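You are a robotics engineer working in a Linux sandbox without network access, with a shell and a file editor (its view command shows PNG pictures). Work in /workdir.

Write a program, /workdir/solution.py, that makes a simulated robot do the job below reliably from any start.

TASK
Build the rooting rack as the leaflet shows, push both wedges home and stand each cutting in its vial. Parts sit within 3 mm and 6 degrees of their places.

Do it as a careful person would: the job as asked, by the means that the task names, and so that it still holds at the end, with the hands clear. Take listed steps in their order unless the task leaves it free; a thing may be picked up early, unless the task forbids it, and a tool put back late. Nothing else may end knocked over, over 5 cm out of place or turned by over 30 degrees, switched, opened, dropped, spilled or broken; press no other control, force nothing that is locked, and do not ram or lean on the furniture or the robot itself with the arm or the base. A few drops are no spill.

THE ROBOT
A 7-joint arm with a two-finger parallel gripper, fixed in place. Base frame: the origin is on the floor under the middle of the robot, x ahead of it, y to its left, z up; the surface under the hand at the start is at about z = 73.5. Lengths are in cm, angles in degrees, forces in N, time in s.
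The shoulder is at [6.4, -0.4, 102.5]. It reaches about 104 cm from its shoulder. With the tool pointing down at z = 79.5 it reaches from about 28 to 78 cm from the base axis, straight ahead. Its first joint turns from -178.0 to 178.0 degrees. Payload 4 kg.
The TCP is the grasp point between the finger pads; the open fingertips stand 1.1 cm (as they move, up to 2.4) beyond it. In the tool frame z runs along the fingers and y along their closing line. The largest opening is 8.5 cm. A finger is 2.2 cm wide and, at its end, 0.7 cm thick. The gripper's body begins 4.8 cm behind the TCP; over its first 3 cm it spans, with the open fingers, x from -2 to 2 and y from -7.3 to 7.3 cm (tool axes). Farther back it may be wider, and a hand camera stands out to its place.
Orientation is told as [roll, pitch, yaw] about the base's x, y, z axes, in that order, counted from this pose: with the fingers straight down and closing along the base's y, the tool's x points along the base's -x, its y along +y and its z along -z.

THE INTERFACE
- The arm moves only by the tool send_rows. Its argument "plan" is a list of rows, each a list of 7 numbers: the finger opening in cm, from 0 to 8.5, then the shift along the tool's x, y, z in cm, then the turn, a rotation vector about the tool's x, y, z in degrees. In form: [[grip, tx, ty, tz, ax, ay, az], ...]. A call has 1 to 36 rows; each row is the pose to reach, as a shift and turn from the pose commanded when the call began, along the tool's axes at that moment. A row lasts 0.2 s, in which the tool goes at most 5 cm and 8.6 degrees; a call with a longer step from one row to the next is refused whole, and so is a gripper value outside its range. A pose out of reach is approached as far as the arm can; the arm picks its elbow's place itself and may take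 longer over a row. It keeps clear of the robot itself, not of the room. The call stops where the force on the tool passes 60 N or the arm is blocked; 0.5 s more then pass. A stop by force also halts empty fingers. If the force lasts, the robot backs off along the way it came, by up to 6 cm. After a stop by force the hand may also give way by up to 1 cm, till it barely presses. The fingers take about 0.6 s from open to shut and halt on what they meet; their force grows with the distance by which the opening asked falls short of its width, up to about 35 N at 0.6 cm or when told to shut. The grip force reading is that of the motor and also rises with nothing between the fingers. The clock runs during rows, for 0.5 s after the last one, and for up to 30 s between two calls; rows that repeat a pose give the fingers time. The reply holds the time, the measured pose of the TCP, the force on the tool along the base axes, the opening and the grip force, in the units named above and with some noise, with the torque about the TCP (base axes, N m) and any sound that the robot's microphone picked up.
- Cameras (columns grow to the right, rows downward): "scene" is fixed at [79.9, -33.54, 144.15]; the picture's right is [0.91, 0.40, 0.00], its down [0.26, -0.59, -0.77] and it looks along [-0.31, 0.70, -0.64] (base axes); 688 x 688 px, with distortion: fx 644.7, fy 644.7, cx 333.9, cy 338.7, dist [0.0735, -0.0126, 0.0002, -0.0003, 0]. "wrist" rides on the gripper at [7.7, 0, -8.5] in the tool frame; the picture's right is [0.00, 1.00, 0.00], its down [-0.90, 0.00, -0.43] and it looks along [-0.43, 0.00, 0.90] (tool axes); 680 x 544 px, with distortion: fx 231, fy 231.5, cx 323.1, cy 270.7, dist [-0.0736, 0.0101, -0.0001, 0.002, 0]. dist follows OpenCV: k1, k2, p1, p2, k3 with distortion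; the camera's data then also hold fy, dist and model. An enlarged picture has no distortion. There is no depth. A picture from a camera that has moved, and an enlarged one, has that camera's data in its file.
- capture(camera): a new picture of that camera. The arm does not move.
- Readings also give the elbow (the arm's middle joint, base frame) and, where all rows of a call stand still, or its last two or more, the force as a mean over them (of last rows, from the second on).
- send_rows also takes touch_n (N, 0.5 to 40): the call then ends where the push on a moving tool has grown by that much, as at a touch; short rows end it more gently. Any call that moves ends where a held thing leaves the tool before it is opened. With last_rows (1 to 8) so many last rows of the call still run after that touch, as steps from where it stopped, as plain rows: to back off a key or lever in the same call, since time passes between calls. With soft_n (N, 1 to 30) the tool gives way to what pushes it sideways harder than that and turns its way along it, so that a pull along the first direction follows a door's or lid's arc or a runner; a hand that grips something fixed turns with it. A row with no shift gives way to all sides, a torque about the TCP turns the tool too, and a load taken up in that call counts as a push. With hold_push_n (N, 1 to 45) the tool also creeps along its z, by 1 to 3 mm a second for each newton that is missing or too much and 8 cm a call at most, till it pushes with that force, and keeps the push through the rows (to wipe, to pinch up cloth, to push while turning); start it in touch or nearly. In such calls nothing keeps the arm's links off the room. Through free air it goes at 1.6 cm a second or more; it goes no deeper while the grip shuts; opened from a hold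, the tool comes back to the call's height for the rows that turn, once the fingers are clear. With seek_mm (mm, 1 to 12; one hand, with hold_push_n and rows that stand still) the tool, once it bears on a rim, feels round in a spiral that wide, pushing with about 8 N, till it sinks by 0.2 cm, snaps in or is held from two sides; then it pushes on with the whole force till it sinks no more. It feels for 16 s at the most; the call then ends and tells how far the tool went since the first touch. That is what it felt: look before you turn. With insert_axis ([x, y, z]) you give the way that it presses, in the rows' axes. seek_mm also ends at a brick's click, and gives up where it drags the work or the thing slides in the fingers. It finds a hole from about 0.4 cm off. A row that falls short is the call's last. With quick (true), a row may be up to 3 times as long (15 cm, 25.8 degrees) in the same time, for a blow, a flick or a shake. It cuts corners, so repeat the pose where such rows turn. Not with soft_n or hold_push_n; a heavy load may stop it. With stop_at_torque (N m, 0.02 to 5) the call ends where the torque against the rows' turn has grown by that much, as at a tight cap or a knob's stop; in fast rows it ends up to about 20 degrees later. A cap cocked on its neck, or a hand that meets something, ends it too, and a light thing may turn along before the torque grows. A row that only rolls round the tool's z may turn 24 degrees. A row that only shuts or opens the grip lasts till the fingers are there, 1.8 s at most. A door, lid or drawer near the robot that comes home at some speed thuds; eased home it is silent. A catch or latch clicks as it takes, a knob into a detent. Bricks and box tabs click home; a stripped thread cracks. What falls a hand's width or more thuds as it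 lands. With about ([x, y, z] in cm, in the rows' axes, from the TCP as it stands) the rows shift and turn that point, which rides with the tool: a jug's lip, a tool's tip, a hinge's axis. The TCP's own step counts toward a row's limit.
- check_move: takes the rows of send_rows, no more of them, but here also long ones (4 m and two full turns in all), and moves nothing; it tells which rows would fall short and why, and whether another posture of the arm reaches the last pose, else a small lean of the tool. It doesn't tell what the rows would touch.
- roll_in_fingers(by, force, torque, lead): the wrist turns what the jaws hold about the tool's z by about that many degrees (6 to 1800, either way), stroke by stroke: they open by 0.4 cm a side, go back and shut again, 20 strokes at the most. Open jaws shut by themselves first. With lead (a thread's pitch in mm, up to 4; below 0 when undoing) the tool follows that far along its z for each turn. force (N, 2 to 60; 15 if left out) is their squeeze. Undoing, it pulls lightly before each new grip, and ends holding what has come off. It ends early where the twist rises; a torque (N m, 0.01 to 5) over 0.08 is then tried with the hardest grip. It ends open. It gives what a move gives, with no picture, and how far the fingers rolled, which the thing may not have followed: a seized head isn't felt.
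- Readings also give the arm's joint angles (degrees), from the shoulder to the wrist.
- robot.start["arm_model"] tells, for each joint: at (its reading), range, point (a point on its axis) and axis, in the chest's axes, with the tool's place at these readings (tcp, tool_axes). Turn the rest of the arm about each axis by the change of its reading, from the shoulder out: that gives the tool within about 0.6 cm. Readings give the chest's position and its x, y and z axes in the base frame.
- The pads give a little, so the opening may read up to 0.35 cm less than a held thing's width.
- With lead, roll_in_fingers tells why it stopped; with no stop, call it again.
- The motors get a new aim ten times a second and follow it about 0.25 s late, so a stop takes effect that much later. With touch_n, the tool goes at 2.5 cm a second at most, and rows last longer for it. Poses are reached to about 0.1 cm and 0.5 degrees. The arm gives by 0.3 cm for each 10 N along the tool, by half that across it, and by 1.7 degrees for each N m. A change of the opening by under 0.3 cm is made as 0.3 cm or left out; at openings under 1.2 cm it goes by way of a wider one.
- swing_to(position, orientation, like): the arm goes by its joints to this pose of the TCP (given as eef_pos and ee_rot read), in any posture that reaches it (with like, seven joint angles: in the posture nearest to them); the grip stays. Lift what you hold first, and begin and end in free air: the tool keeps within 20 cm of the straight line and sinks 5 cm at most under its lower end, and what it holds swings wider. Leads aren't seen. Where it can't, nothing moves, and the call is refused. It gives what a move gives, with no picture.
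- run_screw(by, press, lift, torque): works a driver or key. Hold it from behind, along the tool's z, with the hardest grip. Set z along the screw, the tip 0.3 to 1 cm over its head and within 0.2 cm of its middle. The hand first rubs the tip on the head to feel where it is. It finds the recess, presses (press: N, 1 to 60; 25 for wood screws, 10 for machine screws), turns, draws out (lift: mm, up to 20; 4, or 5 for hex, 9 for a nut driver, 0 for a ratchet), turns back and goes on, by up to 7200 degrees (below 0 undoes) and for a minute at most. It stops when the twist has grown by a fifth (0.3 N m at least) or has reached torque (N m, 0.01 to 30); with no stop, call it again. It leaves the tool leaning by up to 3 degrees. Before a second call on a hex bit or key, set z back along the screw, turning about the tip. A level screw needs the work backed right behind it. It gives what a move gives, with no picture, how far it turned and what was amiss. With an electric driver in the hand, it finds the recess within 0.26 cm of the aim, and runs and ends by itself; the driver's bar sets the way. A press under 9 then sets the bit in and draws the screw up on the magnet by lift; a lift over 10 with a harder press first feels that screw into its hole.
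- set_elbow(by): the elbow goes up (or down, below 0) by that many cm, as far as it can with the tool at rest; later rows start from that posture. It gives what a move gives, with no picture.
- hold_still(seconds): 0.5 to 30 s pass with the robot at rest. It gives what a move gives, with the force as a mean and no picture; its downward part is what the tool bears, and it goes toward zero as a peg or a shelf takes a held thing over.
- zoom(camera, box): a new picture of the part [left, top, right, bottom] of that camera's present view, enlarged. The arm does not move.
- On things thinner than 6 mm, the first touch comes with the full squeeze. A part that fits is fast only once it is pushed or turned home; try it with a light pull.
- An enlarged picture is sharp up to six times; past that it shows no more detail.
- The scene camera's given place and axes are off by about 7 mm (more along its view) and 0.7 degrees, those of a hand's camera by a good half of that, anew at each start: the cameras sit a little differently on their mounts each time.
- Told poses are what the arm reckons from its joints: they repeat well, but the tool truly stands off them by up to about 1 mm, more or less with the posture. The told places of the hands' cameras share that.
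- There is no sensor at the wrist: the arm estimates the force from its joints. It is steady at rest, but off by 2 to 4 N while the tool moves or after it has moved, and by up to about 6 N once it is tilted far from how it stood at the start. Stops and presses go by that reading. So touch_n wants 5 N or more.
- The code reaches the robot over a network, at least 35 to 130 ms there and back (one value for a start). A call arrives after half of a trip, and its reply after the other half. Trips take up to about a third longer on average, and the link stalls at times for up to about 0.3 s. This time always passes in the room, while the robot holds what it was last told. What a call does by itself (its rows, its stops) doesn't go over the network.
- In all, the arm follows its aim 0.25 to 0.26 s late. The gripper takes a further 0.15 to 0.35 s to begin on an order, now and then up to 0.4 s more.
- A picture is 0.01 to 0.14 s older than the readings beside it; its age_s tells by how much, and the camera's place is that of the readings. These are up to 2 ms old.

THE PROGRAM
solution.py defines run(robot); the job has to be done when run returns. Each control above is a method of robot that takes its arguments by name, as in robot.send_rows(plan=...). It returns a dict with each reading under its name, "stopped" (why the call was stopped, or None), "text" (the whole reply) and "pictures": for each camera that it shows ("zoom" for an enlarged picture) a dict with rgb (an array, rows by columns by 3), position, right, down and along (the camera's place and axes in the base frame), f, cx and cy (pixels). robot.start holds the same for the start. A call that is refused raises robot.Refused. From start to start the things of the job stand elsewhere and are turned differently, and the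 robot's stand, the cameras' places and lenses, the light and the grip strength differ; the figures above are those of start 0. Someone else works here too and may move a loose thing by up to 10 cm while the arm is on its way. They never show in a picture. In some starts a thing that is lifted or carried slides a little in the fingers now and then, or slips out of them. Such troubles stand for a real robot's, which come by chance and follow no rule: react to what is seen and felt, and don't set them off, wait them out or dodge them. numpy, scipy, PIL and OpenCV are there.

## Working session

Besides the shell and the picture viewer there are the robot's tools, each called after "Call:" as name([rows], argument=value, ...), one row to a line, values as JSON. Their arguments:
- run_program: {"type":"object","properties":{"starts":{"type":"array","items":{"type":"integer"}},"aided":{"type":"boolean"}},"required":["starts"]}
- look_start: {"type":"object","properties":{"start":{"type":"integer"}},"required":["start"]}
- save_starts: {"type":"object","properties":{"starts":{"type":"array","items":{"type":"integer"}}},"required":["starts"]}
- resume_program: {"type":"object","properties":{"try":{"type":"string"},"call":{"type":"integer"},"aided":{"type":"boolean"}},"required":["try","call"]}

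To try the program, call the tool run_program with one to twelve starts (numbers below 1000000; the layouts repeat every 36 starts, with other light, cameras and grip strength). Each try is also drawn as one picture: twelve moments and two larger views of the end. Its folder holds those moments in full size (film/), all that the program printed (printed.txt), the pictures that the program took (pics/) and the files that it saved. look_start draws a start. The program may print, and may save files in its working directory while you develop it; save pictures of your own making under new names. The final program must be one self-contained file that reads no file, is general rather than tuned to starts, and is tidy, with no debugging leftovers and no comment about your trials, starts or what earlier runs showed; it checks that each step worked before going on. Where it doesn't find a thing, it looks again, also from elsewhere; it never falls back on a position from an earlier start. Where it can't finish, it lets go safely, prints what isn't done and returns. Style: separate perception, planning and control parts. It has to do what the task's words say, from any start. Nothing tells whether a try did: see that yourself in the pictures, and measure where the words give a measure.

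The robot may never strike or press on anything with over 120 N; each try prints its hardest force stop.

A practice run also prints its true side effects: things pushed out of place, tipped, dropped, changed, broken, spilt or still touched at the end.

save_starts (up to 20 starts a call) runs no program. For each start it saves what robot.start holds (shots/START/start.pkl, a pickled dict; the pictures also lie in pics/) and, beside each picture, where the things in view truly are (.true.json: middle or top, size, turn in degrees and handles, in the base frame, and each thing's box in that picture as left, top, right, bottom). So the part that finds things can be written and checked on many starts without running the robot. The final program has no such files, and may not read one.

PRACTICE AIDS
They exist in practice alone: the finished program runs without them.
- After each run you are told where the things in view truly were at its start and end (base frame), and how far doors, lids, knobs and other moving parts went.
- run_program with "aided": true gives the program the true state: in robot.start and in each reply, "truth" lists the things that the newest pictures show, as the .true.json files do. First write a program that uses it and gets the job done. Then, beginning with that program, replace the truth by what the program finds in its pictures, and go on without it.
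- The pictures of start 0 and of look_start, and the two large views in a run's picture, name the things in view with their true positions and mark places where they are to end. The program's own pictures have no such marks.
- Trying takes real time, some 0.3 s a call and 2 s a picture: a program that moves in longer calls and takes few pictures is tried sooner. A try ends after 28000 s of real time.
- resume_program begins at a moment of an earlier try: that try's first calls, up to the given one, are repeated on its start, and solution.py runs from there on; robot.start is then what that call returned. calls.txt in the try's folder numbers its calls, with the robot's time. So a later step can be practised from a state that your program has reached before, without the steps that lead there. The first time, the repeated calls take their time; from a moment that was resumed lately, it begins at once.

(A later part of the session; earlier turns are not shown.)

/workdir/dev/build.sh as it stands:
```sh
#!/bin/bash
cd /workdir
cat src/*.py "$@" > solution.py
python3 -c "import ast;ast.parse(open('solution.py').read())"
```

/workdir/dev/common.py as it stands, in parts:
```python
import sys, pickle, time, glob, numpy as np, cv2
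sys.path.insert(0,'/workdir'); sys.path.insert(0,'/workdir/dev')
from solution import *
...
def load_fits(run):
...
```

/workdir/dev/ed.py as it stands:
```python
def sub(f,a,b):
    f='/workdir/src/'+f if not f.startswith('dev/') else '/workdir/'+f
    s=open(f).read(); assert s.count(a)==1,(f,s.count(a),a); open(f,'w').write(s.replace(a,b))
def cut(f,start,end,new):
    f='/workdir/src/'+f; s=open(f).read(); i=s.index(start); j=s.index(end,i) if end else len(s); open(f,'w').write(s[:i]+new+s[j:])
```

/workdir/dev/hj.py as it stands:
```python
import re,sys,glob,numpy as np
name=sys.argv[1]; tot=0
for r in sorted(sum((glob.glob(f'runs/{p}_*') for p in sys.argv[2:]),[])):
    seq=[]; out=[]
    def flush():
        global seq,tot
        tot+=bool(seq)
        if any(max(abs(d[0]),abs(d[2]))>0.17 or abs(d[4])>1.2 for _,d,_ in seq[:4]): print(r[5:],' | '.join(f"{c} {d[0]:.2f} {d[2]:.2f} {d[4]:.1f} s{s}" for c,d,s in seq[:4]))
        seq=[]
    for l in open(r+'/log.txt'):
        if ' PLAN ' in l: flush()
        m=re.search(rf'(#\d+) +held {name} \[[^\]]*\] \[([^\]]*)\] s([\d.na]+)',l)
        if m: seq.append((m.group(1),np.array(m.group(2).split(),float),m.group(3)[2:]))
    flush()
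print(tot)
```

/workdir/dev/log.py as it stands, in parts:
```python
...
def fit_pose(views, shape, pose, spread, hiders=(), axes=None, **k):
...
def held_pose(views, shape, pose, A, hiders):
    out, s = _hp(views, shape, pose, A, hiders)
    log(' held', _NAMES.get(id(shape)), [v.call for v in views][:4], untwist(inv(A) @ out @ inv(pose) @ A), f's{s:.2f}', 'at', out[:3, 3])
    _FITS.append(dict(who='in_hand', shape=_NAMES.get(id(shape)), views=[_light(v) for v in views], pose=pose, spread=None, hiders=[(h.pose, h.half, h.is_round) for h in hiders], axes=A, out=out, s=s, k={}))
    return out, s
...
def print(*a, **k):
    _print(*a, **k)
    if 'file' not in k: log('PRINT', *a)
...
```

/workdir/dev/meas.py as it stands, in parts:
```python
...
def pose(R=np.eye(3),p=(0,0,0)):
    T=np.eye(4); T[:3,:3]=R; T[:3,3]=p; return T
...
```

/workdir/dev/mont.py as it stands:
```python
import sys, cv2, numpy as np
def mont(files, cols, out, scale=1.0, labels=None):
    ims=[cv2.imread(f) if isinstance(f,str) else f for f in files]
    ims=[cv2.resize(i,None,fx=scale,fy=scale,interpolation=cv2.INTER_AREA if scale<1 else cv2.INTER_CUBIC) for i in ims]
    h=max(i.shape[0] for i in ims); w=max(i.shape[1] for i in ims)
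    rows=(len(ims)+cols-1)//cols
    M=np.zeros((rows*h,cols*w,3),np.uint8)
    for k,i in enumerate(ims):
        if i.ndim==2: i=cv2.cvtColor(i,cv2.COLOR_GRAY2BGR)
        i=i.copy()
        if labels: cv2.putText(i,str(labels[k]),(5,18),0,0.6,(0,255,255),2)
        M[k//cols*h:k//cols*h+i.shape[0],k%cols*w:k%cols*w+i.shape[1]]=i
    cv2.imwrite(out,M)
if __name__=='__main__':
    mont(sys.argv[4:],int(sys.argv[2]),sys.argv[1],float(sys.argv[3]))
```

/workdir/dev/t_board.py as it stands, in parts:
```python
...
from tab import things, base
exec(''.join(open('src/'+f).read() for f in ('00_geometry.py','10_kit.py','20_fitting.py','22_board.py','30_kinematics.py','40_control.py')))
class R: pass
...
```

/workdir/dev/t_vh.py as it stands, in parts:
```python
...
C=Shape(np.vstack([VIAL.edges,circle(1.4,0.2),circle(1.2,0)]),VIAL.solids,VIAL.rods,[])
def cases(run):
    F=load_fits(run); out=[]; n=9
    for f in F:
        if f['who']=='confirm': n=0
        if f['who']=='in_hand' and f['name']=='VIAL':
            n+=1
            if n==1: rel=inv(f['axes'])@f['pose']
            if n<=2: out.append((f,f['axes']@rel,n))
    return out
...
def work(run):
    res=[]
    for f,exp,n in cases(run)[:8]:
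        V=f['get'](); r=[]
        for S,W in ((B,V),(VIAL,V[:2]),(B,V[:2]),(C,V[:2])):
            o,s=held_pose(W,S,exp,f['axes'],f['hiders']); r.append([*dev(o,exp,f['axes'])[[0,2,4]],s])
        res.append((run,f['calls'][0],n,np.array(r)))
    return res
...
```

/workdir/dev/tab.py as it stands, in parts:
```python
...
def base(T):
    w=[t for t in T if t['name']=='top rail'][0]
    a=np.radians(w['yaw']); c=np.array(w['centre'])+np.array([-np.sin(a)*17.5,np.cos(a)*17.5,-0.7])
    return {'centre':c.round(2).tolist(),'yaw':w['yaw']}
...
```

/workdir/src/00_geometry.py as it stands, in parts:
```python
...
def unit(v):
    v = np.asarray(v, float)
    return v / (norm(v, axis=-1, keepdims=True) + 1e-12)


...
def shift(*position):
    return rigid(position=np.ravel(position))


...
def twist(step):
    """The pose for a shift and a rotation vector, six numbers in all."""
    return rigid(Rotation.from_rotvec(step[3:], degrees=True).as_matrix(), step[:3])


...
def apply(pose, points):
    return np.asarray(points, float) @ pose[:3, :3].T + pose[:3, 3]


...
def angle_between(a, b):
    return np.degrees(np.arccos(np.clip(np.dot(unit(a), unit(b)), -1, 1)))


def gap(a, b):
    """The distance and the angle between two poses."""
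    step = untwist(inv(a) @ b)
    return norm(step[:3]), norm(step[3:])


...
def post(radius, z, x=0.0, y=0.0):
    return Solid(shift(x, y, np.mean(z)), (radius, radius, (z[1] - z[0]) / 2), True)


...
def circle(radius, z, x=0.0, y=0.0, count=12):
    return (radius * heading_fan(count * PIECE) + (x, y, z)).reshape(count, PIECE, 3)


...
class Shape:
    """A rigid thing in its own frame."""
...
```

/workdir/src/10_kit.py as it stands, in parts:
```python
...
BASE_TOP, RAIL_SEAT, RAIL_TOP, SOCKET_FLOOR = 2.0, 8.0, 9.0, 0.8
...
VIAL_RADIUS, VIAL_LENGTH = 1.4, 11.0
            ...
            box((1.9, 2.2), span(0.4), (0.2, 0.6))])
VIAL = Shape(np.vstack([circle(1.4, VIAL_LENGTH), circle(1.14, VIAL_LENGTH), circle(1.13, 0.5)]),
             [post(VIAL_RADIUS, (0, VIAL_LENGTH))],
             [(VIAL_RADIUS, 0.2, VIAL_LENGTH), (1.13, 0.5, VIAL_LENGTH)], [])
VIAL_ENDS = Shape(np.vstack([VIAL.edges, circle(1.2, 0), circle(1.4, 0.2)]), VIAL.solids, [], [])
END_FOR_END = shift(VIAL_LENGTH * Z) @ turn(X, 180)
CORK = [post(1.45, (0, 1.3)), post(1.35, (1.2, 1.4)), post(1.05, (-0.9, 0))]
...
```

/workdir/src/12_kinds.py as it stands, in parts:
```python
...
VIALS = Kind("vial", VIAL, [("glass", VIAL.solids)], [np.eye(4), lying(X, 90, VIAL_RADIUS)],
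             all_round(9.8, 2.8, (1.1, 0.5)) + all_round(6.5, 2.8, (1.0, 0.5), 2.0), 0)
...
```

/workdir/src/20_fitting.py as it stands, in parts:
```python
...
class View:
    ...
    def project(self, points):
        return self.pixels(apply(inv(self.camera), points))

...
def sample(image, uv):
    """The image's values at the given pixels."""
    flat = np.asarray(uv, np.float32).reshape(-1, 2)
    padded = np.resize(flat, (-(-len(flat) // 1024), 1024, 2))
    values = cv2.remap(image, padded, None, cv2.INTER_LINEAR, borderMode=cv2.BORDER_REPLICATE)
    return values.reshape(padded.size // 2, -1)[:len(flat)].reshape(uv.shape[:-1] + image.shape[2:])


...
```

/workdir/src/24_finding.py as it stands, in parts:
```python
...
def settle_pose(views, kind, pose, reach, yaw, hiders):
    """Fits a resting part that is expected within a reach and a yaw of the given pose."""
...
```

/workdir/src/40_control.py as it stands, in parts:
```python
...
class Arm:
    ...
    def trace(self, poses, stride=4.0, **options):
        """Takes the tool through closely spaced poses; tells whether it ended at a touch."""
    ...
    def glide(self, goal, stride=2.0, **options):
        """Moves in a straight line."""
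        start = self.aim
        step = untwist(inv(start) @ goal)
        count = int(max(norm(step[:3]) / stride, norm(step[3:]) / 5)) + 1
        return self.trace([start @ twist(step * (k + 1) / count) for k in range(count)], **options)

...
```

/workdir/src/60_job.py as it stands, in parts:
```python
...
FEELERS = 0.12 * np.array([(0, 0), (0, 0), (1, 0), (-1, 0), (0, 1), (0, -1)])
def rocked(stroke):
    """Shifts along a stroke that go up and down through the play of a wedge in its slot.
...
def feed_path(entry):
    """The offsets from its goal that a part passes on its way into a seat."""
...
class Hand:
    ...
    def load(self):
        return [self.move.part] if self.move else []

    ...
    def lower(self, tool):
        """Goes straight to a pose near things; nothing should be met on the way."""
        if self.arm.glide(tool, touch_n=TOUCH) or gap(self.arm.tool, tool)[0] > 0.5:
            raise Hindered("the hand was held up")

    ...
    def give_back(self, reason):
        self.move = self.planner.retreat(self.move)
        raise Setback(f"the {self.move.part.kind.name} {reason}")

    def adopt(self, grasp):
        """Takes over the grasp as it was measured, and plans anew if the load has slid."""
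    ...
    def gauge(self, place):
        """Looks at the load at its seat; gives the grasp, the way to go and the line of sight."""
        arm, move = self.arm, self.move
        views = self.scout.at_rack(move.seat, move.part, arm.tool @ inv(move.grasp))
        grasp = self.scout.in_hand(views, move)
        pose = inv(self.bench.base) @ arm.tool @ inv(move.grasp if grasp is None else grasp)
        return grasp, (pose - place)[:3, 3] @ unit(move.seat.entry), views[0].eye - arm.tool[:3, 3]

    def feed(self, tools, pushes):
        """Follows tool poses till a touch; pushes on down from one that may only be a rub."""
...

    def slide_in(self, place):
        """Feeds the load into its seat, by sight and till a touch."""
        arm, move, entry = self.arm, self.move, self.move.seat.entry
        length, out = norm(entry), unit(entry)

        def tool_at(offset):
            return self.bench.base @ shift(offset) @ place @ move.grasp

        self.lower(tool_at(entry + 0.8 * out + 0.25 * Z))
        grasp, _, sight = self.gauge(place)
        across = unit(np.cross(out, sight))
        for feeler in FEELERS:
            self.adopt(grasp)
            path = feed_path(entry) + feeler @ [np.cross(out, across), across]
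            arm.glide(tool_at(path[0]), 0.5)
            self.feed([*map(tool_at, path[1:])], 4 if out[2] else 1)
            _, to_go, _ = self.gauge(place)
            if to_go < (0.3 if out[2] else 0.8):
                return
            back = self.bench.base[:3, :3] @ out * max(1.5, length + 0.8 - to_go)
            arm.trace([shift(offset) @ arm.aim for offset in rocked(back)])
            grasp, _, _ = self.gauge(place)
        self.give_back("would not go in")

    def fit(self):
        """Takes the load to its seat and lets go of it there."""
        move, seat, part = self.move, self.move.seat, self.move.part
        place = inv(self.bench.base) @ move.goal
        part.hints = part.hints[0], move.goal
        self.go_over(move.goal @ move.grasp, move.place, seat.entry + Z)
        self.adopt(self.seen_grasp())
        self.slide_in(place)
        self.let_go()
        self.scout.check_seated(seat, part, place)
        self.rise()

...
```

View /workdir/view/a.png

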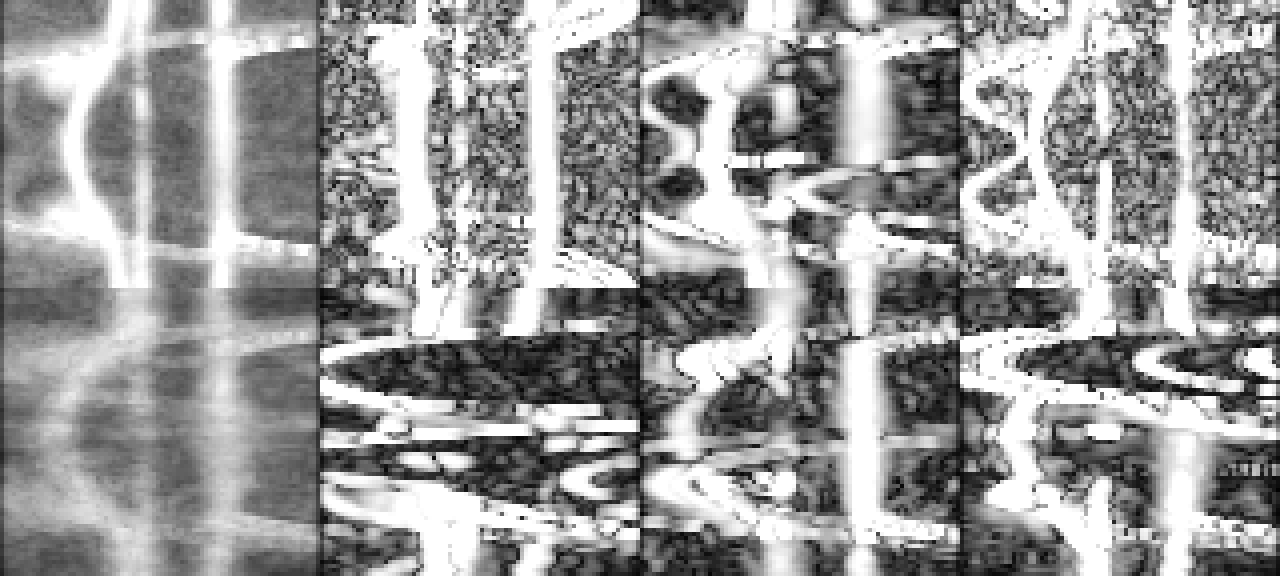

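```bash
cd /workdir; cat > dev/t_x.py <<'E'
from common import *
from t_vh import cases
us=np.arange(-1.6,1.6,0.01); acc=[]; bot=[]
rs=np.arange(0.7,1.7,0.01); ang=np.radians(np.arange(0,360,5))
for run in ('050_start12','050_start6','050_start9','050_start10'):
    for f,exp,n in cases(run):
        if n!=1: continue
        V=f['get'](); v=V[2]; T=f['out']; e=apply(inv(T),v.eye); side=unit(np.cross(e,Z)*(1,1,0))
        P=us[None,:,None]*side+np.arange(2,8,0.1)[:,None,None]*Z
        I=sample(v.rgb,v.project(apply(T,P))).mean(0); G=norm(ndimage.gaussian_filter1d(I,1.5,axis=0,order=1),axis=1)
        pk=[i for i in range(1,len(G)-1) if G[i]>G[i-1] and G[i]>=G[i+1] and G[i]>0.5 and abs(us[i])>0.85]
        print(run,[(float(round(us[i],2)),round(float(G[i]),1)) for i in pk])
        P=us[None,:,None]*side+np.arange(2.0,-1.2,-0.01)[:,None,None]*Z
        bot.append(sample(v.rgb,v.project(apply(T,P)))[...,::-1]); print(np.degrees(np.arctan2(e[2],norm(e[:2]))).round())
cv2.imwrite('view/a.png',np.vstack([np.hstack(bot[i:i+4]) for i in (0,4,8)]))
E
OMP_NUM_THREADS=1 dev/py dev/t_x.py
```

```text
050_start12 [(-1.4, 2.5), (-1.29, 2.1), (-1.24, 2.0), (-1.1, 1.5), (-1.03, 1.6), (1.03, 1.2), (1.12, 1.1), (1.27, 0.5), (1.32, 3.1), (1.38, 6.5)]
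44.0
050_start12 [(-1.36, 2.4), (-1.3, 4.9), (-1.23, 7.1), (-1.14, 1.8), (-1.03, 2.8), (-0.94, 2.6), (-0.88, 1.0), (0.95, 1.3), (1.07, 2.6), (1.12, 2.7), (1.16, 1.1), (1.27, 0.9), (1.39, 1.7), (1.44, 8.0), (1.58, 0.7)]
47.0
050_start12 [(-1.36, 13.4), (-1.31, 15.7), (-1.24, 2.1), (-1.2, 2.9), (-1.15, 3.3), (-1.1, 1.6), (-1.06, 0.9), (-1.01, 4.7), (0.92, 1.5), (1.04, 2.1), (1.11, 2.3), (1.18, 2.9), (1.3, 4.3), (1.36, 7.2), (1.45, 4.4)]
50.0
050_start12 [(-1.57, 0.6), (-1.4, 5.0), (-1.35, 6.0), (-1.31, 2.7), (-1.26, 2.2), (-1.13, 2.7), (-1.08, 0.9), (-1.03, 3.6), (-0.89, 0.6), (0.91, 2.0), (1.01, 1.0), (1.06, 2.6), (1.16, 2.1), (1.28, 1.7), (1.35, 5.9), (1.43, 3.3)]
52.0
050_start12 [(-1.37, 10.5), (-1.31, 7.1), (-1.23, 2.0), (-1.13, 4.7), (-1.06, 2.5), (-1.01, 3.8), (-0.95, 2.1), (0.93, 1.5), (1.05, 3.6), (1.11, 4.6), (1.25, 0.7), (1.28, 0.6), (1.36, 6.2), (1.45, 1.5), (1.57, 0.6)]
53.0
050_start6 [(-1.4, 8.6), (-1.32, 3.1), (-1.25, 1.6), (-1.1, 4.2), (-1.06, 4.0), (-1.01, 6.1), (-0.9, 0.6), (-0.87, 0.7), (0.85, 2.7), (0.95, 1.6), (1.02, 2.3), (1.09, 3.8), (1.19, 2.1), (1.25, 2.2), (1.36, 7.5), (1.4, 7.8), (1.45, 1.4)]
34.0
050_start6 [(-1.37, 16.3), (-1.33, 5.0), (-1.27, 2.4), (-1.23, 2.3), (-1.19, 1.2), (-1.15, 1.0), (-1.03, 5.3), (-0.95, 2.2), (-0.9, 2.1), (0.88, 0.9), (0.92, 0.7), (0.97, 0.6), (1.03, 1.1), (1.07, 2.9), (1.13, 6.8), (1.2, 0.8), (1.28, 5.4), (1.36, 2.9), (1.44, 6.1)]
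34.0
050_start6 [(-1.36, 13.6), (-1.26, 4.1), (-1.22, 2.4), (-1.14, 0.9), (-1.1, 0.6), (-1.03, 2.6), (-0.99, 2.0), (-0.94, 1.5), (0.87, 1.6), (0.94, 1.4), (0.99, 1.1), (1.03, 1.2), (1.07, 1.9), (1.13, 7.3), (1.37, 4.4), (1.42, 6.5), (1.46, 6.2)]
33.0
050_start6 [(-1.42, 6.8), (-1.38, 5.4), (-1.34, 2.9), (-1.3, 3.2), (-1.2, 0.8), (-1.12, 2.2), (-1.03, 2.9), (-0.99, 4.9), (-0.95, 1.3), (0.88, 1.0), (0.94, 0.9), (1.08, 4.8), (1.22, 4.6), (1.27, 9.4), (1.32, 4.2), (1.4, 7.2)]
30.0
050_start9 [(-1.41, 0.9), (-1.35, 12.2), (-1.29, 9.3), (-1.17, 0.7), (-1.02, 5.3), (-0.93, 0.9), (0.93, 1.1), (1.02, 5.2), (1.09, 3.7), (1.16, 1.5), (1.21, 0.6), (1.31, 2.6), (1.36, 5.8), (1.4, 7.3), (1.46, 2.4)]
38.0
050_start9 [(-1.58, 0.5), (-1.41, 6.6), (-1.37, 3.8), (-1.33, 1.7), (-1.24, 7.1), (-1.17, 0.8), (-1.1, 6.4), (-1.0, 2.4), (-0.95, 2.3), (0.93, 4.9), (1.02, 2.2), (1.06, 4.9), (1.1, 3.5), (1.19, 0.8), (1.25, 1.3), (1.31, 7.9), (1.37, 9.0), (1.41, 8.7)]
39.0
050_start9 [(-1.59, 0.9), (-1.52, 7.9), (-1.47, 17.7), (-1.39, 1.0), (-1.35, 0.7), (-1.31, 1.5), (-1.26, 1.9), (-1.21, 0.8), (-1.15, 0.8), (-1.09, 1.1), (-0.97, 0.9), (-0.89, 0.8), (0.92, 8.8), (0.98, 2.4), (1.03, 0.7), (1.16, 2.8), (1.27, 11.5)]
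42.0
050_start9 [(-1.4, 7.9), (-1.35, 2.5), (-1.25, 0.9), (-1.13, 0.8), (-1.09, 1.0), (-0.98, 0.7), (0.87, 1.3), (0.94, 0.9), (1.0, 1.4), (1.08, 6.6), (1.2, 1.1), (1.28, 2.3), (1.33, 1.7), (1.37, 6.1), (1.44, 1.1), (1.54, 0.9)]
-19.0
050_start9 [(-1.54, 1.7), (-1.49, 0.8), (-1.45, 1.5), (-1.39, 14.5), (-1.33, 14.1), (-1.28, 8.8), (-1.21, 0.8), (-1.14, 0.7), (-1.08, 6.6), (-0.95, 1.1), (-0.88, 1.4), (0.92, 1.4), (0.98, 1.9), (1.03, 4.9), (1.11, 9.4), (1.23, 1.3), (1.32, 2.5), (1.37, 6.2), (1.42, 13.5), (1.51, 0.8), (1.57, 2.4)]
42.0
050_start10 [(-1.41, 5.9), (-1.37, 5.7), (-1.29, 5.9), (-1.2, 1.1), (-1.15, 1.0), (-1.09, 5.6), (-1.01, 0.6), (0.89, 1.3), (1.02, 6.3), (1.08, 3.0), (1.11, 2.5), (1.23, 1.3), (1.35, 2.0), (1.41, 7.9)]
30.0
050_start10 [(-1.58, 1.1), (-1.53, 1.2), (-1.5, 0.8), (-1.44, 1.0), (-1.41, 2.1), (-1.36, 8.7), (-1.31, 4.8), (-1.19, 3.3), (-1.06, 3.5), (-1.01, 3.0), (-0.94, 3.0), (-0.87, 1.0), (0.97, 2.3), (1.02, 1.2), (1.08, 4.7), (1.14, 1.9), (1.29, 1.1), (1.35, 6.8), (1.42, 15.1), (1.53, 1.0)]
32.0
050_start10 [(-1.59, 1.5), (-1.53, 1.6), (-1.46, 1.6), (-1.42, 3.7), (-1.38, 13.3), (-1.35, 10.4), (-1.29, 4.0), (-1.22, 0.8), (-1.18, 1.1), (-1.1, 9.2), (-1.02, 3.2), (-0.98, 1.3), (-0.92, 0.6), (0.89, 1.0), (1.03, 5.2), (1.07, 5.0), (1.11, 3.8), (1.2, 1.7), (1.25, 1.2), (1.35, 5.1), (1.39, 8.0), (1.51, 1.2), (1.55, 1.1)]
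33.0
050_start10 [(-1.56, 1.3), (-1.45, 3.1), (-1.39, 10.0), (-1.34, 2.9), (-1.27, 13.6), (-1.2, 1.1), (-1.13, 1.3), (-1.09, 3.1), (-1.05, 5.2), (-0.99, 1.6), (0.96, 4.2), (1.06, 4.4), (1.11, 3.4), (1.21, 1.9), (1.32, 3.5), (1.37, 5.3), (1.45, 1.1), (1.49, 0.9)]
35.0[ WARN:0@1.615] global loadsave.cpp:1063 imwrite_ Unsupported depth image for selected encoder is fallbacked to CV_8U.
```

View /workdir/view/a.png

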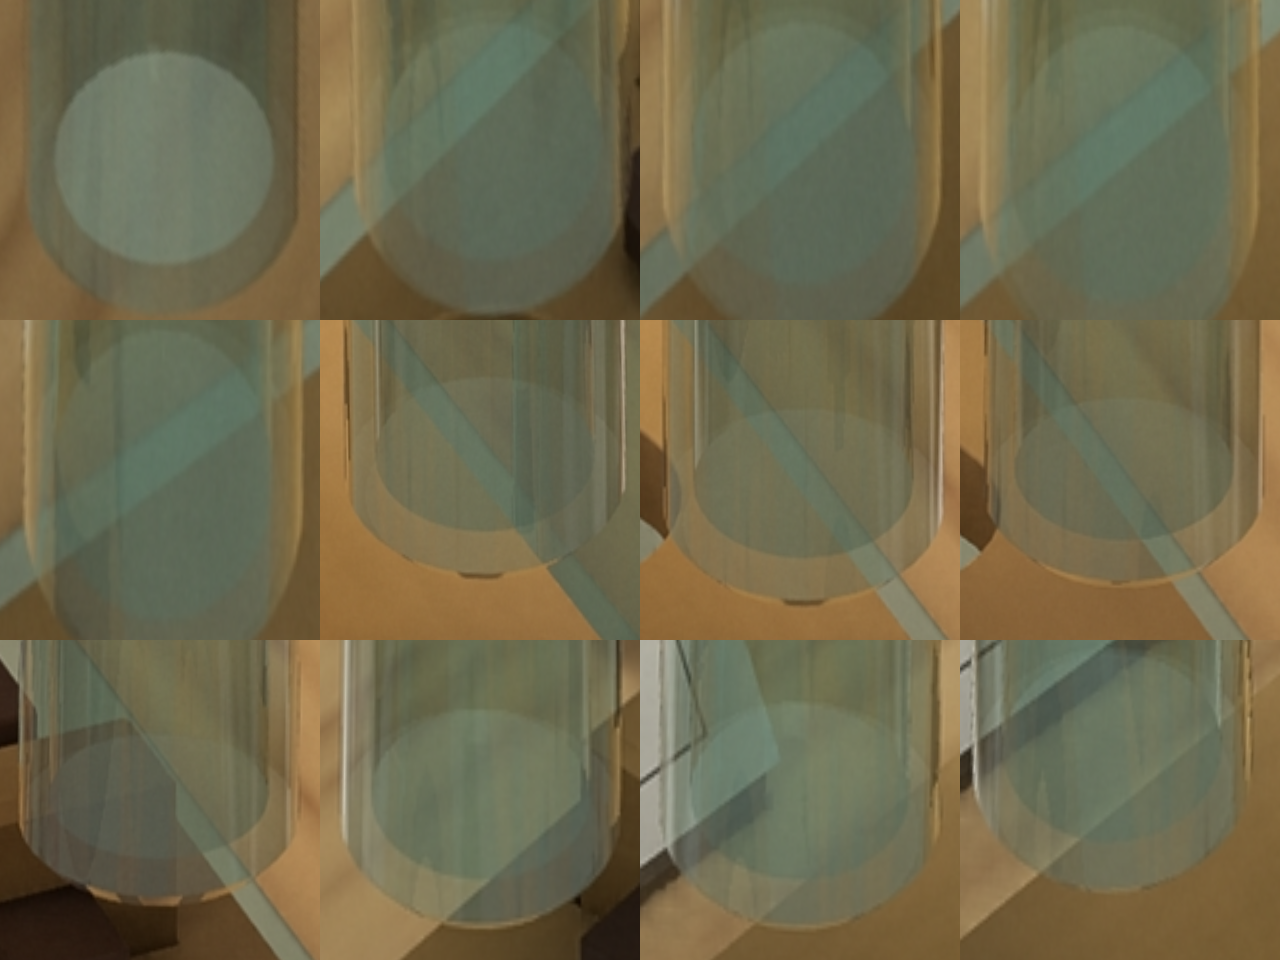

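```bash
cd /workdir; python3 - <<'E'
s=open('dev/t_vh.py').read()
a=s.index('B=Shape'); b=s.index('def cases')
s=s[:a]+'''def M(f): return Shape(np.vstack([circle(r,z) for r,z in ((1.4,11),(1.2,11),(1.08,10.89),(1.08,f+0.2),(1.4,f))]),VIAL.solids,[(1.4,f,11),(1.08,f+0.2,10.89)],[])
B,C=M(0.2),M(0.3)
'''+s[b:]
s=s.replace("((B,V),(VIAL,V[:2]),(B,V[:2]),(C,V[:2]))","((B,V),(C,V),(B,V[:2]))")
open('dev/t_vh.py','w').write(s)
E
time OMP_NUM_THREADS=1 OPENBLAS_NUM_THREADS=1 timeout 570 dev/py dev/t_vh.py
```

```text
1 0 44 jumps 5 med [ 0.02 -0.01 -0.03  0.49] p80 [0.07 0.07 0.3 ]
1 1 44 jumps 6 med [0.01 0.01 0.11 0.48] p80 [0.07 0.06 0.42]
1 2 44 jumps 5 med [ 0.01 -0.    0.01  0.47] p80 [0.04 0.04 0.23]
2 0 36 jumps 3 med [ 0.01 -0.02  0.05  0.49] p80 [0.05 0.05 0.28]
2 1 36 jumps 4 med [0.01 0.02 0.11 0.48] p80 [0.05 0.04 0.39]
2 2 36 jumps 5 med [0.   0.01 0.03 0.45] p80 [0.04 0.03 0.23]
real	5m16.702s
user	10m12.825s
sys	0m1.152s
```

```bash
cd /workdir; dev/py - <<'E'
import pickle,numpy as np
np.set_printoptions(suppress=True,precision=2,linewidth=170)
R=pickle.load(open('/tmp/vh.pkl','rb'))
for run,c,n,r in R:
    if (np.abs(r[:,:2]).max()>0.15) or np.abs(r[:,2]).max()>1.0: print(run,c,n,r[0],r[2])
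E
```

```text
047_start0 107 1 [-0.04  0.06 -0.21  0.36] [-0.02 -0.01 -0.06  0.34]
047_start0 437 1 [-0.21  0.33  0.81  0.44] [-0.08 -0.12 16.85  0.45]
047_start20 343 1 [-0.02 -0.   -2.26  0.48] [-0.02  0.   -2.25  0.46]
047_start20 348 2 [-0.03 -0.   -2.34  0.48] [-0.12  0.17 -2.03  0.48]
047_start3 399 1 [0.12 0.3  0.07 0.49] [0.14 0.29 0.13 0.45]
047_start3 404 2 [0.04 0.05 0.46 0.42] [-0.03  0.8  -0.11  0.42]
050_start12 307 1 [-0.31  0.03 -0.19  0.52] [-0.3   0.01 -0.23  0.51]
050_start12 312 2 [-0.3   0.   -0.19  0.52] [-0.31  0.02 -0.19  0.52]
050_start13 455 1 [0.03 1.71 0.69 0.51] [0.01 1.75 0.76 0.52]
050_start13 461 2 [0.03 1.75 0.67 0.56] [0.02 1.78 0.72 0.56]
050_start6 494 2 [ 0.06 -0.06  0.32  0.44] [-0.37  0.5   4.65  0.48]
```

```bash
cd /workdir; python3 - <<'E'
import sys; sys.path.insert(0,'/workdir/dev')
from ed import *
cut('10_kit.py','VIAL = Shape(','END_FOR_END','''VIAL = Shape(
    np.vstack([circle(r, z) for r, z in ((1.4, 11), (1.2, 11), (1.08, 10.89), (1.08, 0.4), (1.4, 0.2))]),
    [post(VIAL_RADIUS, (0, VIAL_LENGTH))], [(1.4, 0.2, 11), (1.08, 0.4, 10.89)], [])
VIAL_ENDS = Shape(np.vstack([VIAL.edges, circle(1.2, 0)]), VIAL.solids, [], [])
''')
cut('60_job.py','    def slide_in(self, place):','    def fit(self):','''    def find_socket(self, place, grasp, to_go):
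        """Swings a vial about its hole in the rail till its foot enters the socket.

        Drawn back through the rail, it would lift the frame off the base.
        """
        move, hole = self.move, (RAIL_SEAT + 0.5 - SOCKET_FLOOR) * Z
        for feeler in FEELERS[1:]:
            if to_go < 0.85 or grasp is None or gap(grasp, move.grasp)[1] > 8:
                return
            move.grasp = grasp
            swung = self.bench.base @ place @ twist([*hole, *15 * feeler, 0]) @ shift(-hole)
            self.feed([swung @ shift(offset) @ grasp for offset in feed_path(to_go * Z)], 3)
            grasp, to_go, _ = self.gauge(place)

    def slide_in(self, place):
        """Feeds the load into its seat, by sight and till a touch."""
        arm, move, entry = self.arm, self.move, self.move.seat.entry
        length, out = norm(entry), unit(entry)

        def tool_at(offset):
            return self.bench.base @ shift(offset) @ place @ move.grasp

        self.lower(tool_at(entry + 0.8 * out + 0.25 * Z))
        grasp, _, sight = self.gauge(place)
        across = unit(np.cross(out, sight))
        for feeler in FEELERS:
            self.adopt(grasp)
            path = feed_path(entry) + feeler @ [np.cross(out, across), across]
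            arm.glide(tool_at(path[0]), 0.5)
            self.feed([*map(tool_at, path[1:])], 4 if out[2] else 1)
            grasp, to_go, _ = self.gauge(place)
            if move.part.kind is VIALS and to_go < length - 0.9:
                return self.find_socket(place, grasp, to_go)
            if to_go < (0.45 if out[2] else 0.8):
                return
            back = self.bench.base[:3, :3] @ out * max(1.5, length + 0.8 - to_go)
            arm.trace([shift(offset) @ arm.aim for offset in rocked(back)])
            grasp, _, _ = self.gauge(place)
        self.give_back("would not go in")

''')
E
dev/build.sh; grep -n "right_way" runs/050_start9/log.txt runs/050_start15/log.txt runs/047_start[01]/log.txt | cut -c1-200; ls dev | tr '\n' ' '; grep -n "def twist" -A8 src/00_geometry.py
```

```text
runs/050_start9/log.txt:588:#431  fit right_way_round rack [431] [-0.01 -0.26  0.   -0.   -0.   -0.01] s0.53 at [-27.47  10.73   0.5 ]
runs/050_start9/log.txt:589:#431  fit right_way_round rack [431] [-0.01  0.12  0.   -0.    0.    0.01] s0.31 at [-28.04  21.73   0.5 ]
runs/050_start9/log.txt:595:#434  fit right_way_round rack [434] [-0.    0.01  0.   -0.   -0.   -0.06] s0.93 at [-27.44  10.71   0.5 ]
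runs/050_start9/log.txt:596:#434  fit right_way_round rack [434] [-0.2  -0.01  0.   -0.    0.    0.01] s0.54 at [-27.91  21.9    0.5 ]
runs/050_start9/log.txt:618:#454  fit right_way_round rack [454] [-0.01 -0.02  0.   -0.   -0.    0.15] s0.36 at [ -9.32 -11.31   1.4 ]
runs/050_start9/log.txt:619:#454  fit right_way_round rack [454] [-0.2   0.01  0.   -0.    0.    0.08] s0.29 at [-19.01 -16.94   1.4 ]
runs/050_start9/log.txt:625:#457  fit right_way_round rack [457] [ 0.    0.02  0.   -0.   -0.   -0.17] s0.34 at [ -9.3 -11.3   1.4]
runs/050_start9/log.txt:626:#457  fit right_way_round rack [457] [-0.2 -0.   0.   0.   0.  -0. ] s0.32 at [-18.99 -16.92   1.4 ]
runs/050_start15/log.txt:478:#347  fit right_way_round rack [347] [-0.    0.    0.   -0.   -0.    0.02] s0.21 at [-24.58  21.67   0.5 ]
runs/050_start15/log.txt:479:#347  fit right_way_round rack [347] [-0.04 -0.01  0.   -0.    0.   -0.14] s0.41 at [-24.23  10.63   0.5 ]
runs/047_start0/log.txt:547:#393  fit right_way_round rack [393] [ 0.   -0.01  0.    0.   -0.    0.02] s0.25 at [-39.83  21.62   0.5 ]
runs/047_start0/log.txt:548:#393  fit right_way_round rack [393] [-0.   -0.02  0.   -0.    0.   -0.05] s0.24 at [-39.71  10.61   0.5 ]
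runs/047_start0/log.txt:554:#396  fit right_way_round rack [396] [ 0.    0.06  0.    0.   -0.   -0.25] s0.24 at [-39.77  21.61   0.5 ]
runs/047_start0/log.txt:555:#396  fit right_way_round rack [396] [ 0.   -0.04  0.   -0.    0.   -0.28] s0.19 at [-39.68  10.61   0.5 ]
runs/047_start0/log.txt:590:#427  fit right_way_round rack [427] [ 0.    0.01  0.    0.   -0.    0.01] s0.26 at [-39.76   9.92   0.5 ]
runs/047_start0/log.txt:591:#427  fit right_way_round rack [427] [-0.19 -0.04  0.    0.    0.    0.08] s0.23 at [-39.93  21.1    0.5 ]
runs/047_start0/log.txt:597:#430  fit right_way_round rack [430] [-0.   -0.05 -0.    0.    0.   -0.05] s0.37 at [-39.7    9.92   0.5 ]
runs/047_start0/log.txt:598:#430  fit right_way_round rack [430] [-0.19 -0.08  0.   -0.   -0.    0.27] s0.22 at [-40.    21.11   0.5 ]
runs/047_start0/log.txt:620:#450  fit right_way_round rack [450] [-0.01 -0.01  0.   -0.    0.   -0.06] s0.26 at [ 20.92 -20.64   1.4 ]
runs/047_start0/log.txt:621:#450  fit right_way_round rack [450] [-0.02 -0.03  0.    0.   -0.   -0.05] s0.20 at [ 11.38 -15.1    1.4 ]
runs/047_start0/log.txt:628:#453  fit right_way_round rack [453] [-0.    0.01  0.    0.   -0.   -0.04] s0.25 at [ 21.  -20.7   1.4]
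runs/047_start0/log.txt:629:#453  fit right_way_round rack [453] [ 0.05 -0.04 -0.   -0.    0.    0.5 ] s0.22 at [ 11.51 -15.24   1.4 ]
runs/047_start1/log.txt:490:#354  fit right_way_round rack [354] [ 0.    0.04  0.    0.   -0.   -0.02] s0.20 at [-30.17  21.86   0.5 ]
runs/047_start1/log.txt:491:#354  fit right_way_round rack [354] [-0.41 -0.    0.   -0.   -0.   -0.25] s0.32 at [-30.4   10.46   0.5 ]
runs/047_start1/log.txt:569:#414  fit right_way_round rack [414] [-0.   -0.01  0.   -0.   -0.    0.06] s0.44 at [-30.37  10.44   0.5 ]
runs/047_start1/log.txt:570:#414  fit right_way_round rack [414] [-0.01 -0.01  0.    0.   -0.   -0.26] s0.29 at [-30.22  21.45   0.5 ]
runs/047_start1/log.txt:575:#417  fit right_way_round rack [417] [ 0.   -0.01  0.    0.    0.    0.12] s0.36 at [-30.33  10.43   0.5 ]
runs/047_start1/log.txt:576:#417  fit right_way_round rack [417] [-0.2  -0.    0.   -0.   -0.    0.01] s0.34 at [-30.22  21.62   0.5 ]
runs/047_start1/log.txt:597:#437  fit right_way_round rack [437] [ 0.01 -0.01 -0.    0.   -0.    0.08] s0.33 at [ 5.67 -8.6   1.4 ]
runs/047_start1/log.txt:598:#437  fit right_way_round rack [437] [-0.21  0.02  0.   -0.    0.    0.14] s0.32 at [ 15.33 -14.28   1.4 ]
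runs/047_start1/log.txt:604:#440  fit right_way_round rack [440] [-0.09  0.04  0.   -0.    0.   -0.14] s0.23 at [ 5.65 -8.6   1.4 ]
runs/047_start1/log.txt:605:#440  fit right_way_round rack [440] [-0.1  -0.02  0.    0.   -0.   -0.04] s0.27 at [ 15.29 -14.26   1.4 ]
brief.sh build.sh cal10.pkl common.py ed.py g4.py gf.py gs.py hj.py hs.py lg log.py m1.py m2.py m3.py meas.py mont.py mv.py py rs.py show.py show2.py showlog.py st.py stops.py t1.py t_b.py t_board.py t_cal.py t_cork.py t_cs.py t_dbg.py t_find.py t_h.py t_h0.py t_h2.py t_mv.py t_plan.py t_plan2.py t_rack.py t_s.py t_sc.py t_sl.py t_top.py t_tour.py t_v.py t_v2.py t_v3.py t_vh.py t_w.py t_w2.py t_x.py t_y.py tab.py wf.py 45:def twist(step):
46-    """The pose for a shift and a rotation vector, six numbers in all."""
47-    return rigid(Rotation.from_rotvec(step[3:], degrees=True).as_matrix(), step[:3])
48-
49-
50-def untwist(pose):
51-    return np.r_[pose[:3, 3], Rotation.from_matrix(pose[:3, :3]).as_rotvec(degrees=True)]
52-
53-
```

```bash
cd /workdir; cat > dev/t_x.py <<'E'
from common import *
ims=[]
for run in ('050_start9','050_start15','047_start0','047_start1'):
    F=[f for f in load_fits(run) if f['who']=='right_way_round']
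    for a,b in zip(F[::2],F[1::2]):
        v=a['get']()[0]; good=a if (a['out'][1,3]<15) else b
        ss=[settle_pose([v],replace(VIALS,shape=VIAL_ENDS),w,0.15,0.5,a['hiders'])[1] for w in (good['out'],good['out']@END_FOR_END)]
        print(run,a['calls'],'old',round(abs(a['s']-b['s']),2)*np.sign(good['s']-(a['s']+b['s'])/2),'new',np.round(ss,2),round(ss[0]-ss[1],2))
E
OMP_NUM_THREADS=1 dev/py dev/t_x.py; python3 dev/hj.py CUTTING 047 050 | tail -40
```

```text
050_start9 [431] old 0.22 new [0.54 0.28] 0.25
050_start9 [434] old 0.39 new [0.74 0.44] 0.31
050_start9 [454] old 0.07 new [0.45 0.33] 0.12
050_start9 [457] old 0.02 new [0.38 0.31] 0.07
050_start15 [347] old 0.21 new [0.41 0.25] 0.16
047_start0 [393] old -0.01 new [0.27 0.21] 0.06
047_start0 [396] old -0.05 new [0.24 0.21] 0.03
047_start0 [427] old 0.03 new [0.24 0.25] -0.01
047_start0 [430] old 0.15 new [0.33 0.24] 0.09
047_start0 [450] old 0.06 new [0.34 0.25] 0.09
047_start0 [453] old 0.03 new [0.24 0.24] -0.0
047_start1 [354] old 0.12 new [0.42 0.19] 0.23
047_start1 [414] old 0.14 new [0.51 0.26] 0.25
047_start1 [417] old 0.03 new [0.47 0.35] 0.12
047_start1 [437] old 0.02 new [0.45 0.25] 0.21
047_start1 [440] old -0.04 new [0.3  0.25] 0.05
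047_start18 #519 0.06 0.03 0.2 s61 | #524 -0.02 0.01 -0.1 s56 | #530 -0.69 -0.53 -8.5 s57 | #535 -0.89 -0.33 -6.9 s66
047_start18 #618 0.25 -0.08 -5.2 s69 | #625 0.01 -0.00 0.2 s57
047_start18 #656 0.04 0.05 -0.1 s48 | #661 -0.06 -0.09 -3.9 s57 | #667 -0.11 0.08 1.7 s57
047_start18 #695 -0.06 -0.05 0.0 s67 | #700 0.21 -0.11 1.8 s64 | #708 -0.17 0.16 0.0 s72 | #713 0.02 0.01 -0.1 s62
047_start2 #546 -0.02 -0.04 0.1 s54 | #551 -0.09 -0.05 1.7 s63 | #557 0.05 0.03 0.1 s58
047_start3 #440 -0.02 -0.01 0.1 s66 | #448 0.04 -0.04 -4.4 s65 | #454 0.00 -0.00 0.0 s64
047_start4 #466 0.05 -0.08 -2.1 s69 | #471 -0.13 0.31 1.6 s67 | #477 0.16 -0.30 -1.8 s54
050_start11 #584 0.37 0.50 1.8 s62 | #591 -0.76 -0.76 -1.5 s40 | #595 0.02 0.01 0.0 s41 | #601 0.54 0.06 16.5 s42
050_start11 #724 0.66 0.93 0.7 s60 | #731 -0.01 -0.02 -0.0 s22 | #735 -0.01 -0.02 -0.0 s23 | #743 0.04 0.02 0.0 s17
050_start11 #921 0.11 0.73 0.8 s61 | #928 0.16 0.71 0.7 s80 | #934 0.02 0.02 -0.0 s77
050_start12 #541 -0.03 -0.03 0.0 s76 | #546 -0.06 -0.06 0.0 s54 | #554 0.30 -0.08 0.3 s77 | #559 -0.05 -0.03 -0.0 s57
050_start12 #615 0.68 0.94 -0.1 s70 | #622 0.50 -0.32 5.0 s37 | #626 0.01 -0.01 0.0 s36 | #633 0.87 0.16 4.5 s42
050_start13 #574 -0.45 1.02 0.6 s69 | #581 0.01 -0.01 0.1 s02 | #585 0.01 -0.02 0.1 s04
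050_start18 #717 0.36 0.05 0.8 s75 | #722 -0.01 -0.01 -0.0 s52 | #728 -0.04 -0.03 0.0 s71
050_start6 #565 0.30 0.17 -14.3 s65 | #571 0.01 -0.04 0.0 s63
050_start6 #810 -0.00 0.41 0.1 s70
050_start8 #396 0.07 0.52 0.1 s58 | #401 0.04 0.56 -0.4 s72 | #407 0.05 0.55 -0.4 s72 | #411 -0.00 0.00 0.0 s72
050_start9 #503 -0.22 0.80 0.9 s71 | #510 -0.01 -0.01 0.0 s10 | #514 -0.01 -0.01 0.0 s11
050_start9 #692 0.31 0.43 3.1 s84 | #697 0.05 0.02 0.0 s73 | #703 -0.02 -0.04 0.1 s66
114
```

```bash
cd /workdir; cat > dev/t_x.py <<'E'
from common import *
from t_vh import cases
for run in ('050_start9','047_start0','047_start1','050_start12'):
    for f,exp,n in cases(run):
        if n!=1: continue
        V=f['get'](); o,s=held_pose(V,VIAL,exp,f['axes'],f['hiders']) if 0 else (f['out'],0)
        r=[[fit_pose(W,VIAL_ENDS,w,(0.15,0.05,0.15,0.3,0.7,0.3),f['hiders'],f['axes'])[1] for w in (o,o@END_FOR_END)] for W in (V[1:2],V[2:],V[1:])]
        print(run,f['calls'],round(angle_between(o[:3,2],-f['axes'][:3,2])),round(o[2,2],1),np.round(r,2).ravel(),np.round(np.array(r)@[1,-1],2))
E
OMP_NUM_THREADS=1 dev/py dev/t_x.py
```

```text
050_start9 [329, 330, 332] 0 1.0 [0.47 0.39 0.6  0.39 0.5  0.36] [0.08 0.21 0.14]
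050_start9 [364, 365, 367] 0 1.0 [0.43 0.35 0.54 0.36 0.45 0.33] [0.09 0.18 0.13]
050_start9 [398, 399, 401] 1 1.0 [0.54 0.27 0.45 0.22 0.53 0.22] [0.27 0.23 0.31]
050_start9 [441, 442, 444] 110 -0.0 [0.71 0.5  0.56 0.37 0.64 0.42] [0.21 0.19 0.22]
050_start9 [464, 465, 467] 50 1.0 [0.48 0.39 0.59 0.41 0.45 0.35] [0.09 0.19 0.1 ]
047_start0 [107, 108, 110] 10 1.0 [0.37 0.23 0.7  0.38 0.45 0.26] [0.15 0.31 0.18]
047_start0 [298, 299, 301] 0 1.0 [0.4  0.37 0.5  0.3  0.41 0.31] [0.04 0.19 0.1 ]
047_start0 [332, 333, 335] 10 1.0 [0.34 0.24 0.5  0.21 0.4  0.21] [0.1  0.3  0.18]
047_start0 [366, 367, 369] 0 1.0 [0.43 0.37 0.54 0.32 0.42 0.33] [0.07 0.22 0.09]
047_start0 [437, 438, 440] 128 0.0 [0.38 0.26 0.66 0.34 0.52 0.3 ] [0.12 0.32 0.22]
047_start0 [460, 461, 463] 50 1.0 [0.33 0.29 0.53 0.34 0.37 0.24] [0.04 0.2  0.12]
047_start1 [294, 295, 297] 0 1.0 [0.54 0.39 0.59 0.38 0.56 0.38] [0.15 0.21 0.17]
047_start1 [327, 328, 330] 10 1.0 [0.54 0.4  0.55 0.39 0.54 0.39] [0.14 0.16 0.15]
047_start1 [367, 368, 370] 0 1.0 [0.5  0.38 0.55 0.26 0.52 0.36] [0.13 0.29 0.16]
047_start1 [424, 425, 427] 90 -0.0 [0.61 0.35 0.57 0.33 0.57 0.34] [0.26 0.24 0.23]
047_start1 [447, 448, 450] 50 1.0 [0.43 0.31 0.55 0.25 0.47 0.33] [0.11 0.3  0.14]
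050_start12 [106, 107, 109] 10 1.0 [0.35 0.33 0.5  0.41 0.4  0.3 ] [0.02 0.09 0.1 ]
050_start12 [307, 308, 310] 21 1.0 [0.34 0.28 0.44 0.31 0.37 0.21] [0.06 0.12 0.16]
050_start12 [366, 367, 369] 0 1.0 [0.55 0.45 0.42 0.33 0.49 0.4 ] [0.1  0.09 0.1 ]
050_start12 [400, 401, 403] 10 1.0 [0.41 0.3  0.4  0.34 0.39 0.29] [0.1  0.06 0.09]
050_start12 [434, 435, 437] 0 1.0 [0.47 0.38 0.39 0.32 0.44 0.34] [0.09 0.07 0.1 ]
```

```bash
cd /workdir; cat > dev/t_x.py <<'E'
from common import *
from t_vh import cases
def rw(views,pose,hiders):
    a,b=(fit_pose(views,VIAL_ENDS,way,(0.08,0.08,0.15,0.4,0.4,0),hiders,way@shift(5.5*Z))[1] for way in (pose,pose@END_FOR_END)); return round(a-b,2)
for run in ('050_start9','050_start15','047_start0','047_start1'):
    F=[f for f in load_fits(run) if f['who']=='right_way_round']; out=[]
    for a,b in zip(F[::2],F[1::2]):
        v=a['get'](); good,bad=(a,b) if (a['out'][1,3]<15) else (b,a)
        out.append([rw(v,settle_pose(v,VIALS,g['out'],0.1,1,a['hiders'])[0],a['hiders']) for g in (good,bad)])
    print(run,np.array(out).tolist())
    for f,exp,n in cases(run):
        if n!=1 or angle_between(f['out'][:3,2],-f['axes'][:3,2])<30: continue
        V=f['get'](); r=[]
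        for e in (exp,exp@END_FOR_END):
            o,s=held_pose(V,VIAL,e,f['axes'],f['hiders']); r+=[round(s,2),rw(V[1:],o,f['hiders'])]
        print('  held',f['calls'],np.array(r))
E
OMP_NUM_THREADS=1 dev/py dev/t_x.py
```

```text
050_start9 [[0.19, -0.18], [0.29, -0.2], [0.18, -0.15], [0.07, -0.06]]
  held [441, 442, 444] [ 0.52  0.21  0.5  -0.21]
  held [464, 465, 467] [ 0.58  0.12  0.52 -0.11]
050_start15 [[0.18, -0.19]]
047_start0 [[0.09, -0.08], [0.08, -0.08], [0.01, 0.01], [0.09, -0.07], [0.12, -0.1], [0.07, -0.07]]
  held [437, 438, 440] [0.44 0.22 0.4  0.  ]
  held [460, 461, 463] [ 0.47  0.1   0.45 -0.1 ]
047_start1 [[0.21, -0.15], [0.24, -0.24], [0.12, -0.12], [0.16, -0.12], [0.07, -0.07]]
  held [424, 425, 427] [ 0.59  0.25  0.46 -0.23]
  held [447, 448, 450] [ 0.53  0.15  0.45 -0.14]
```

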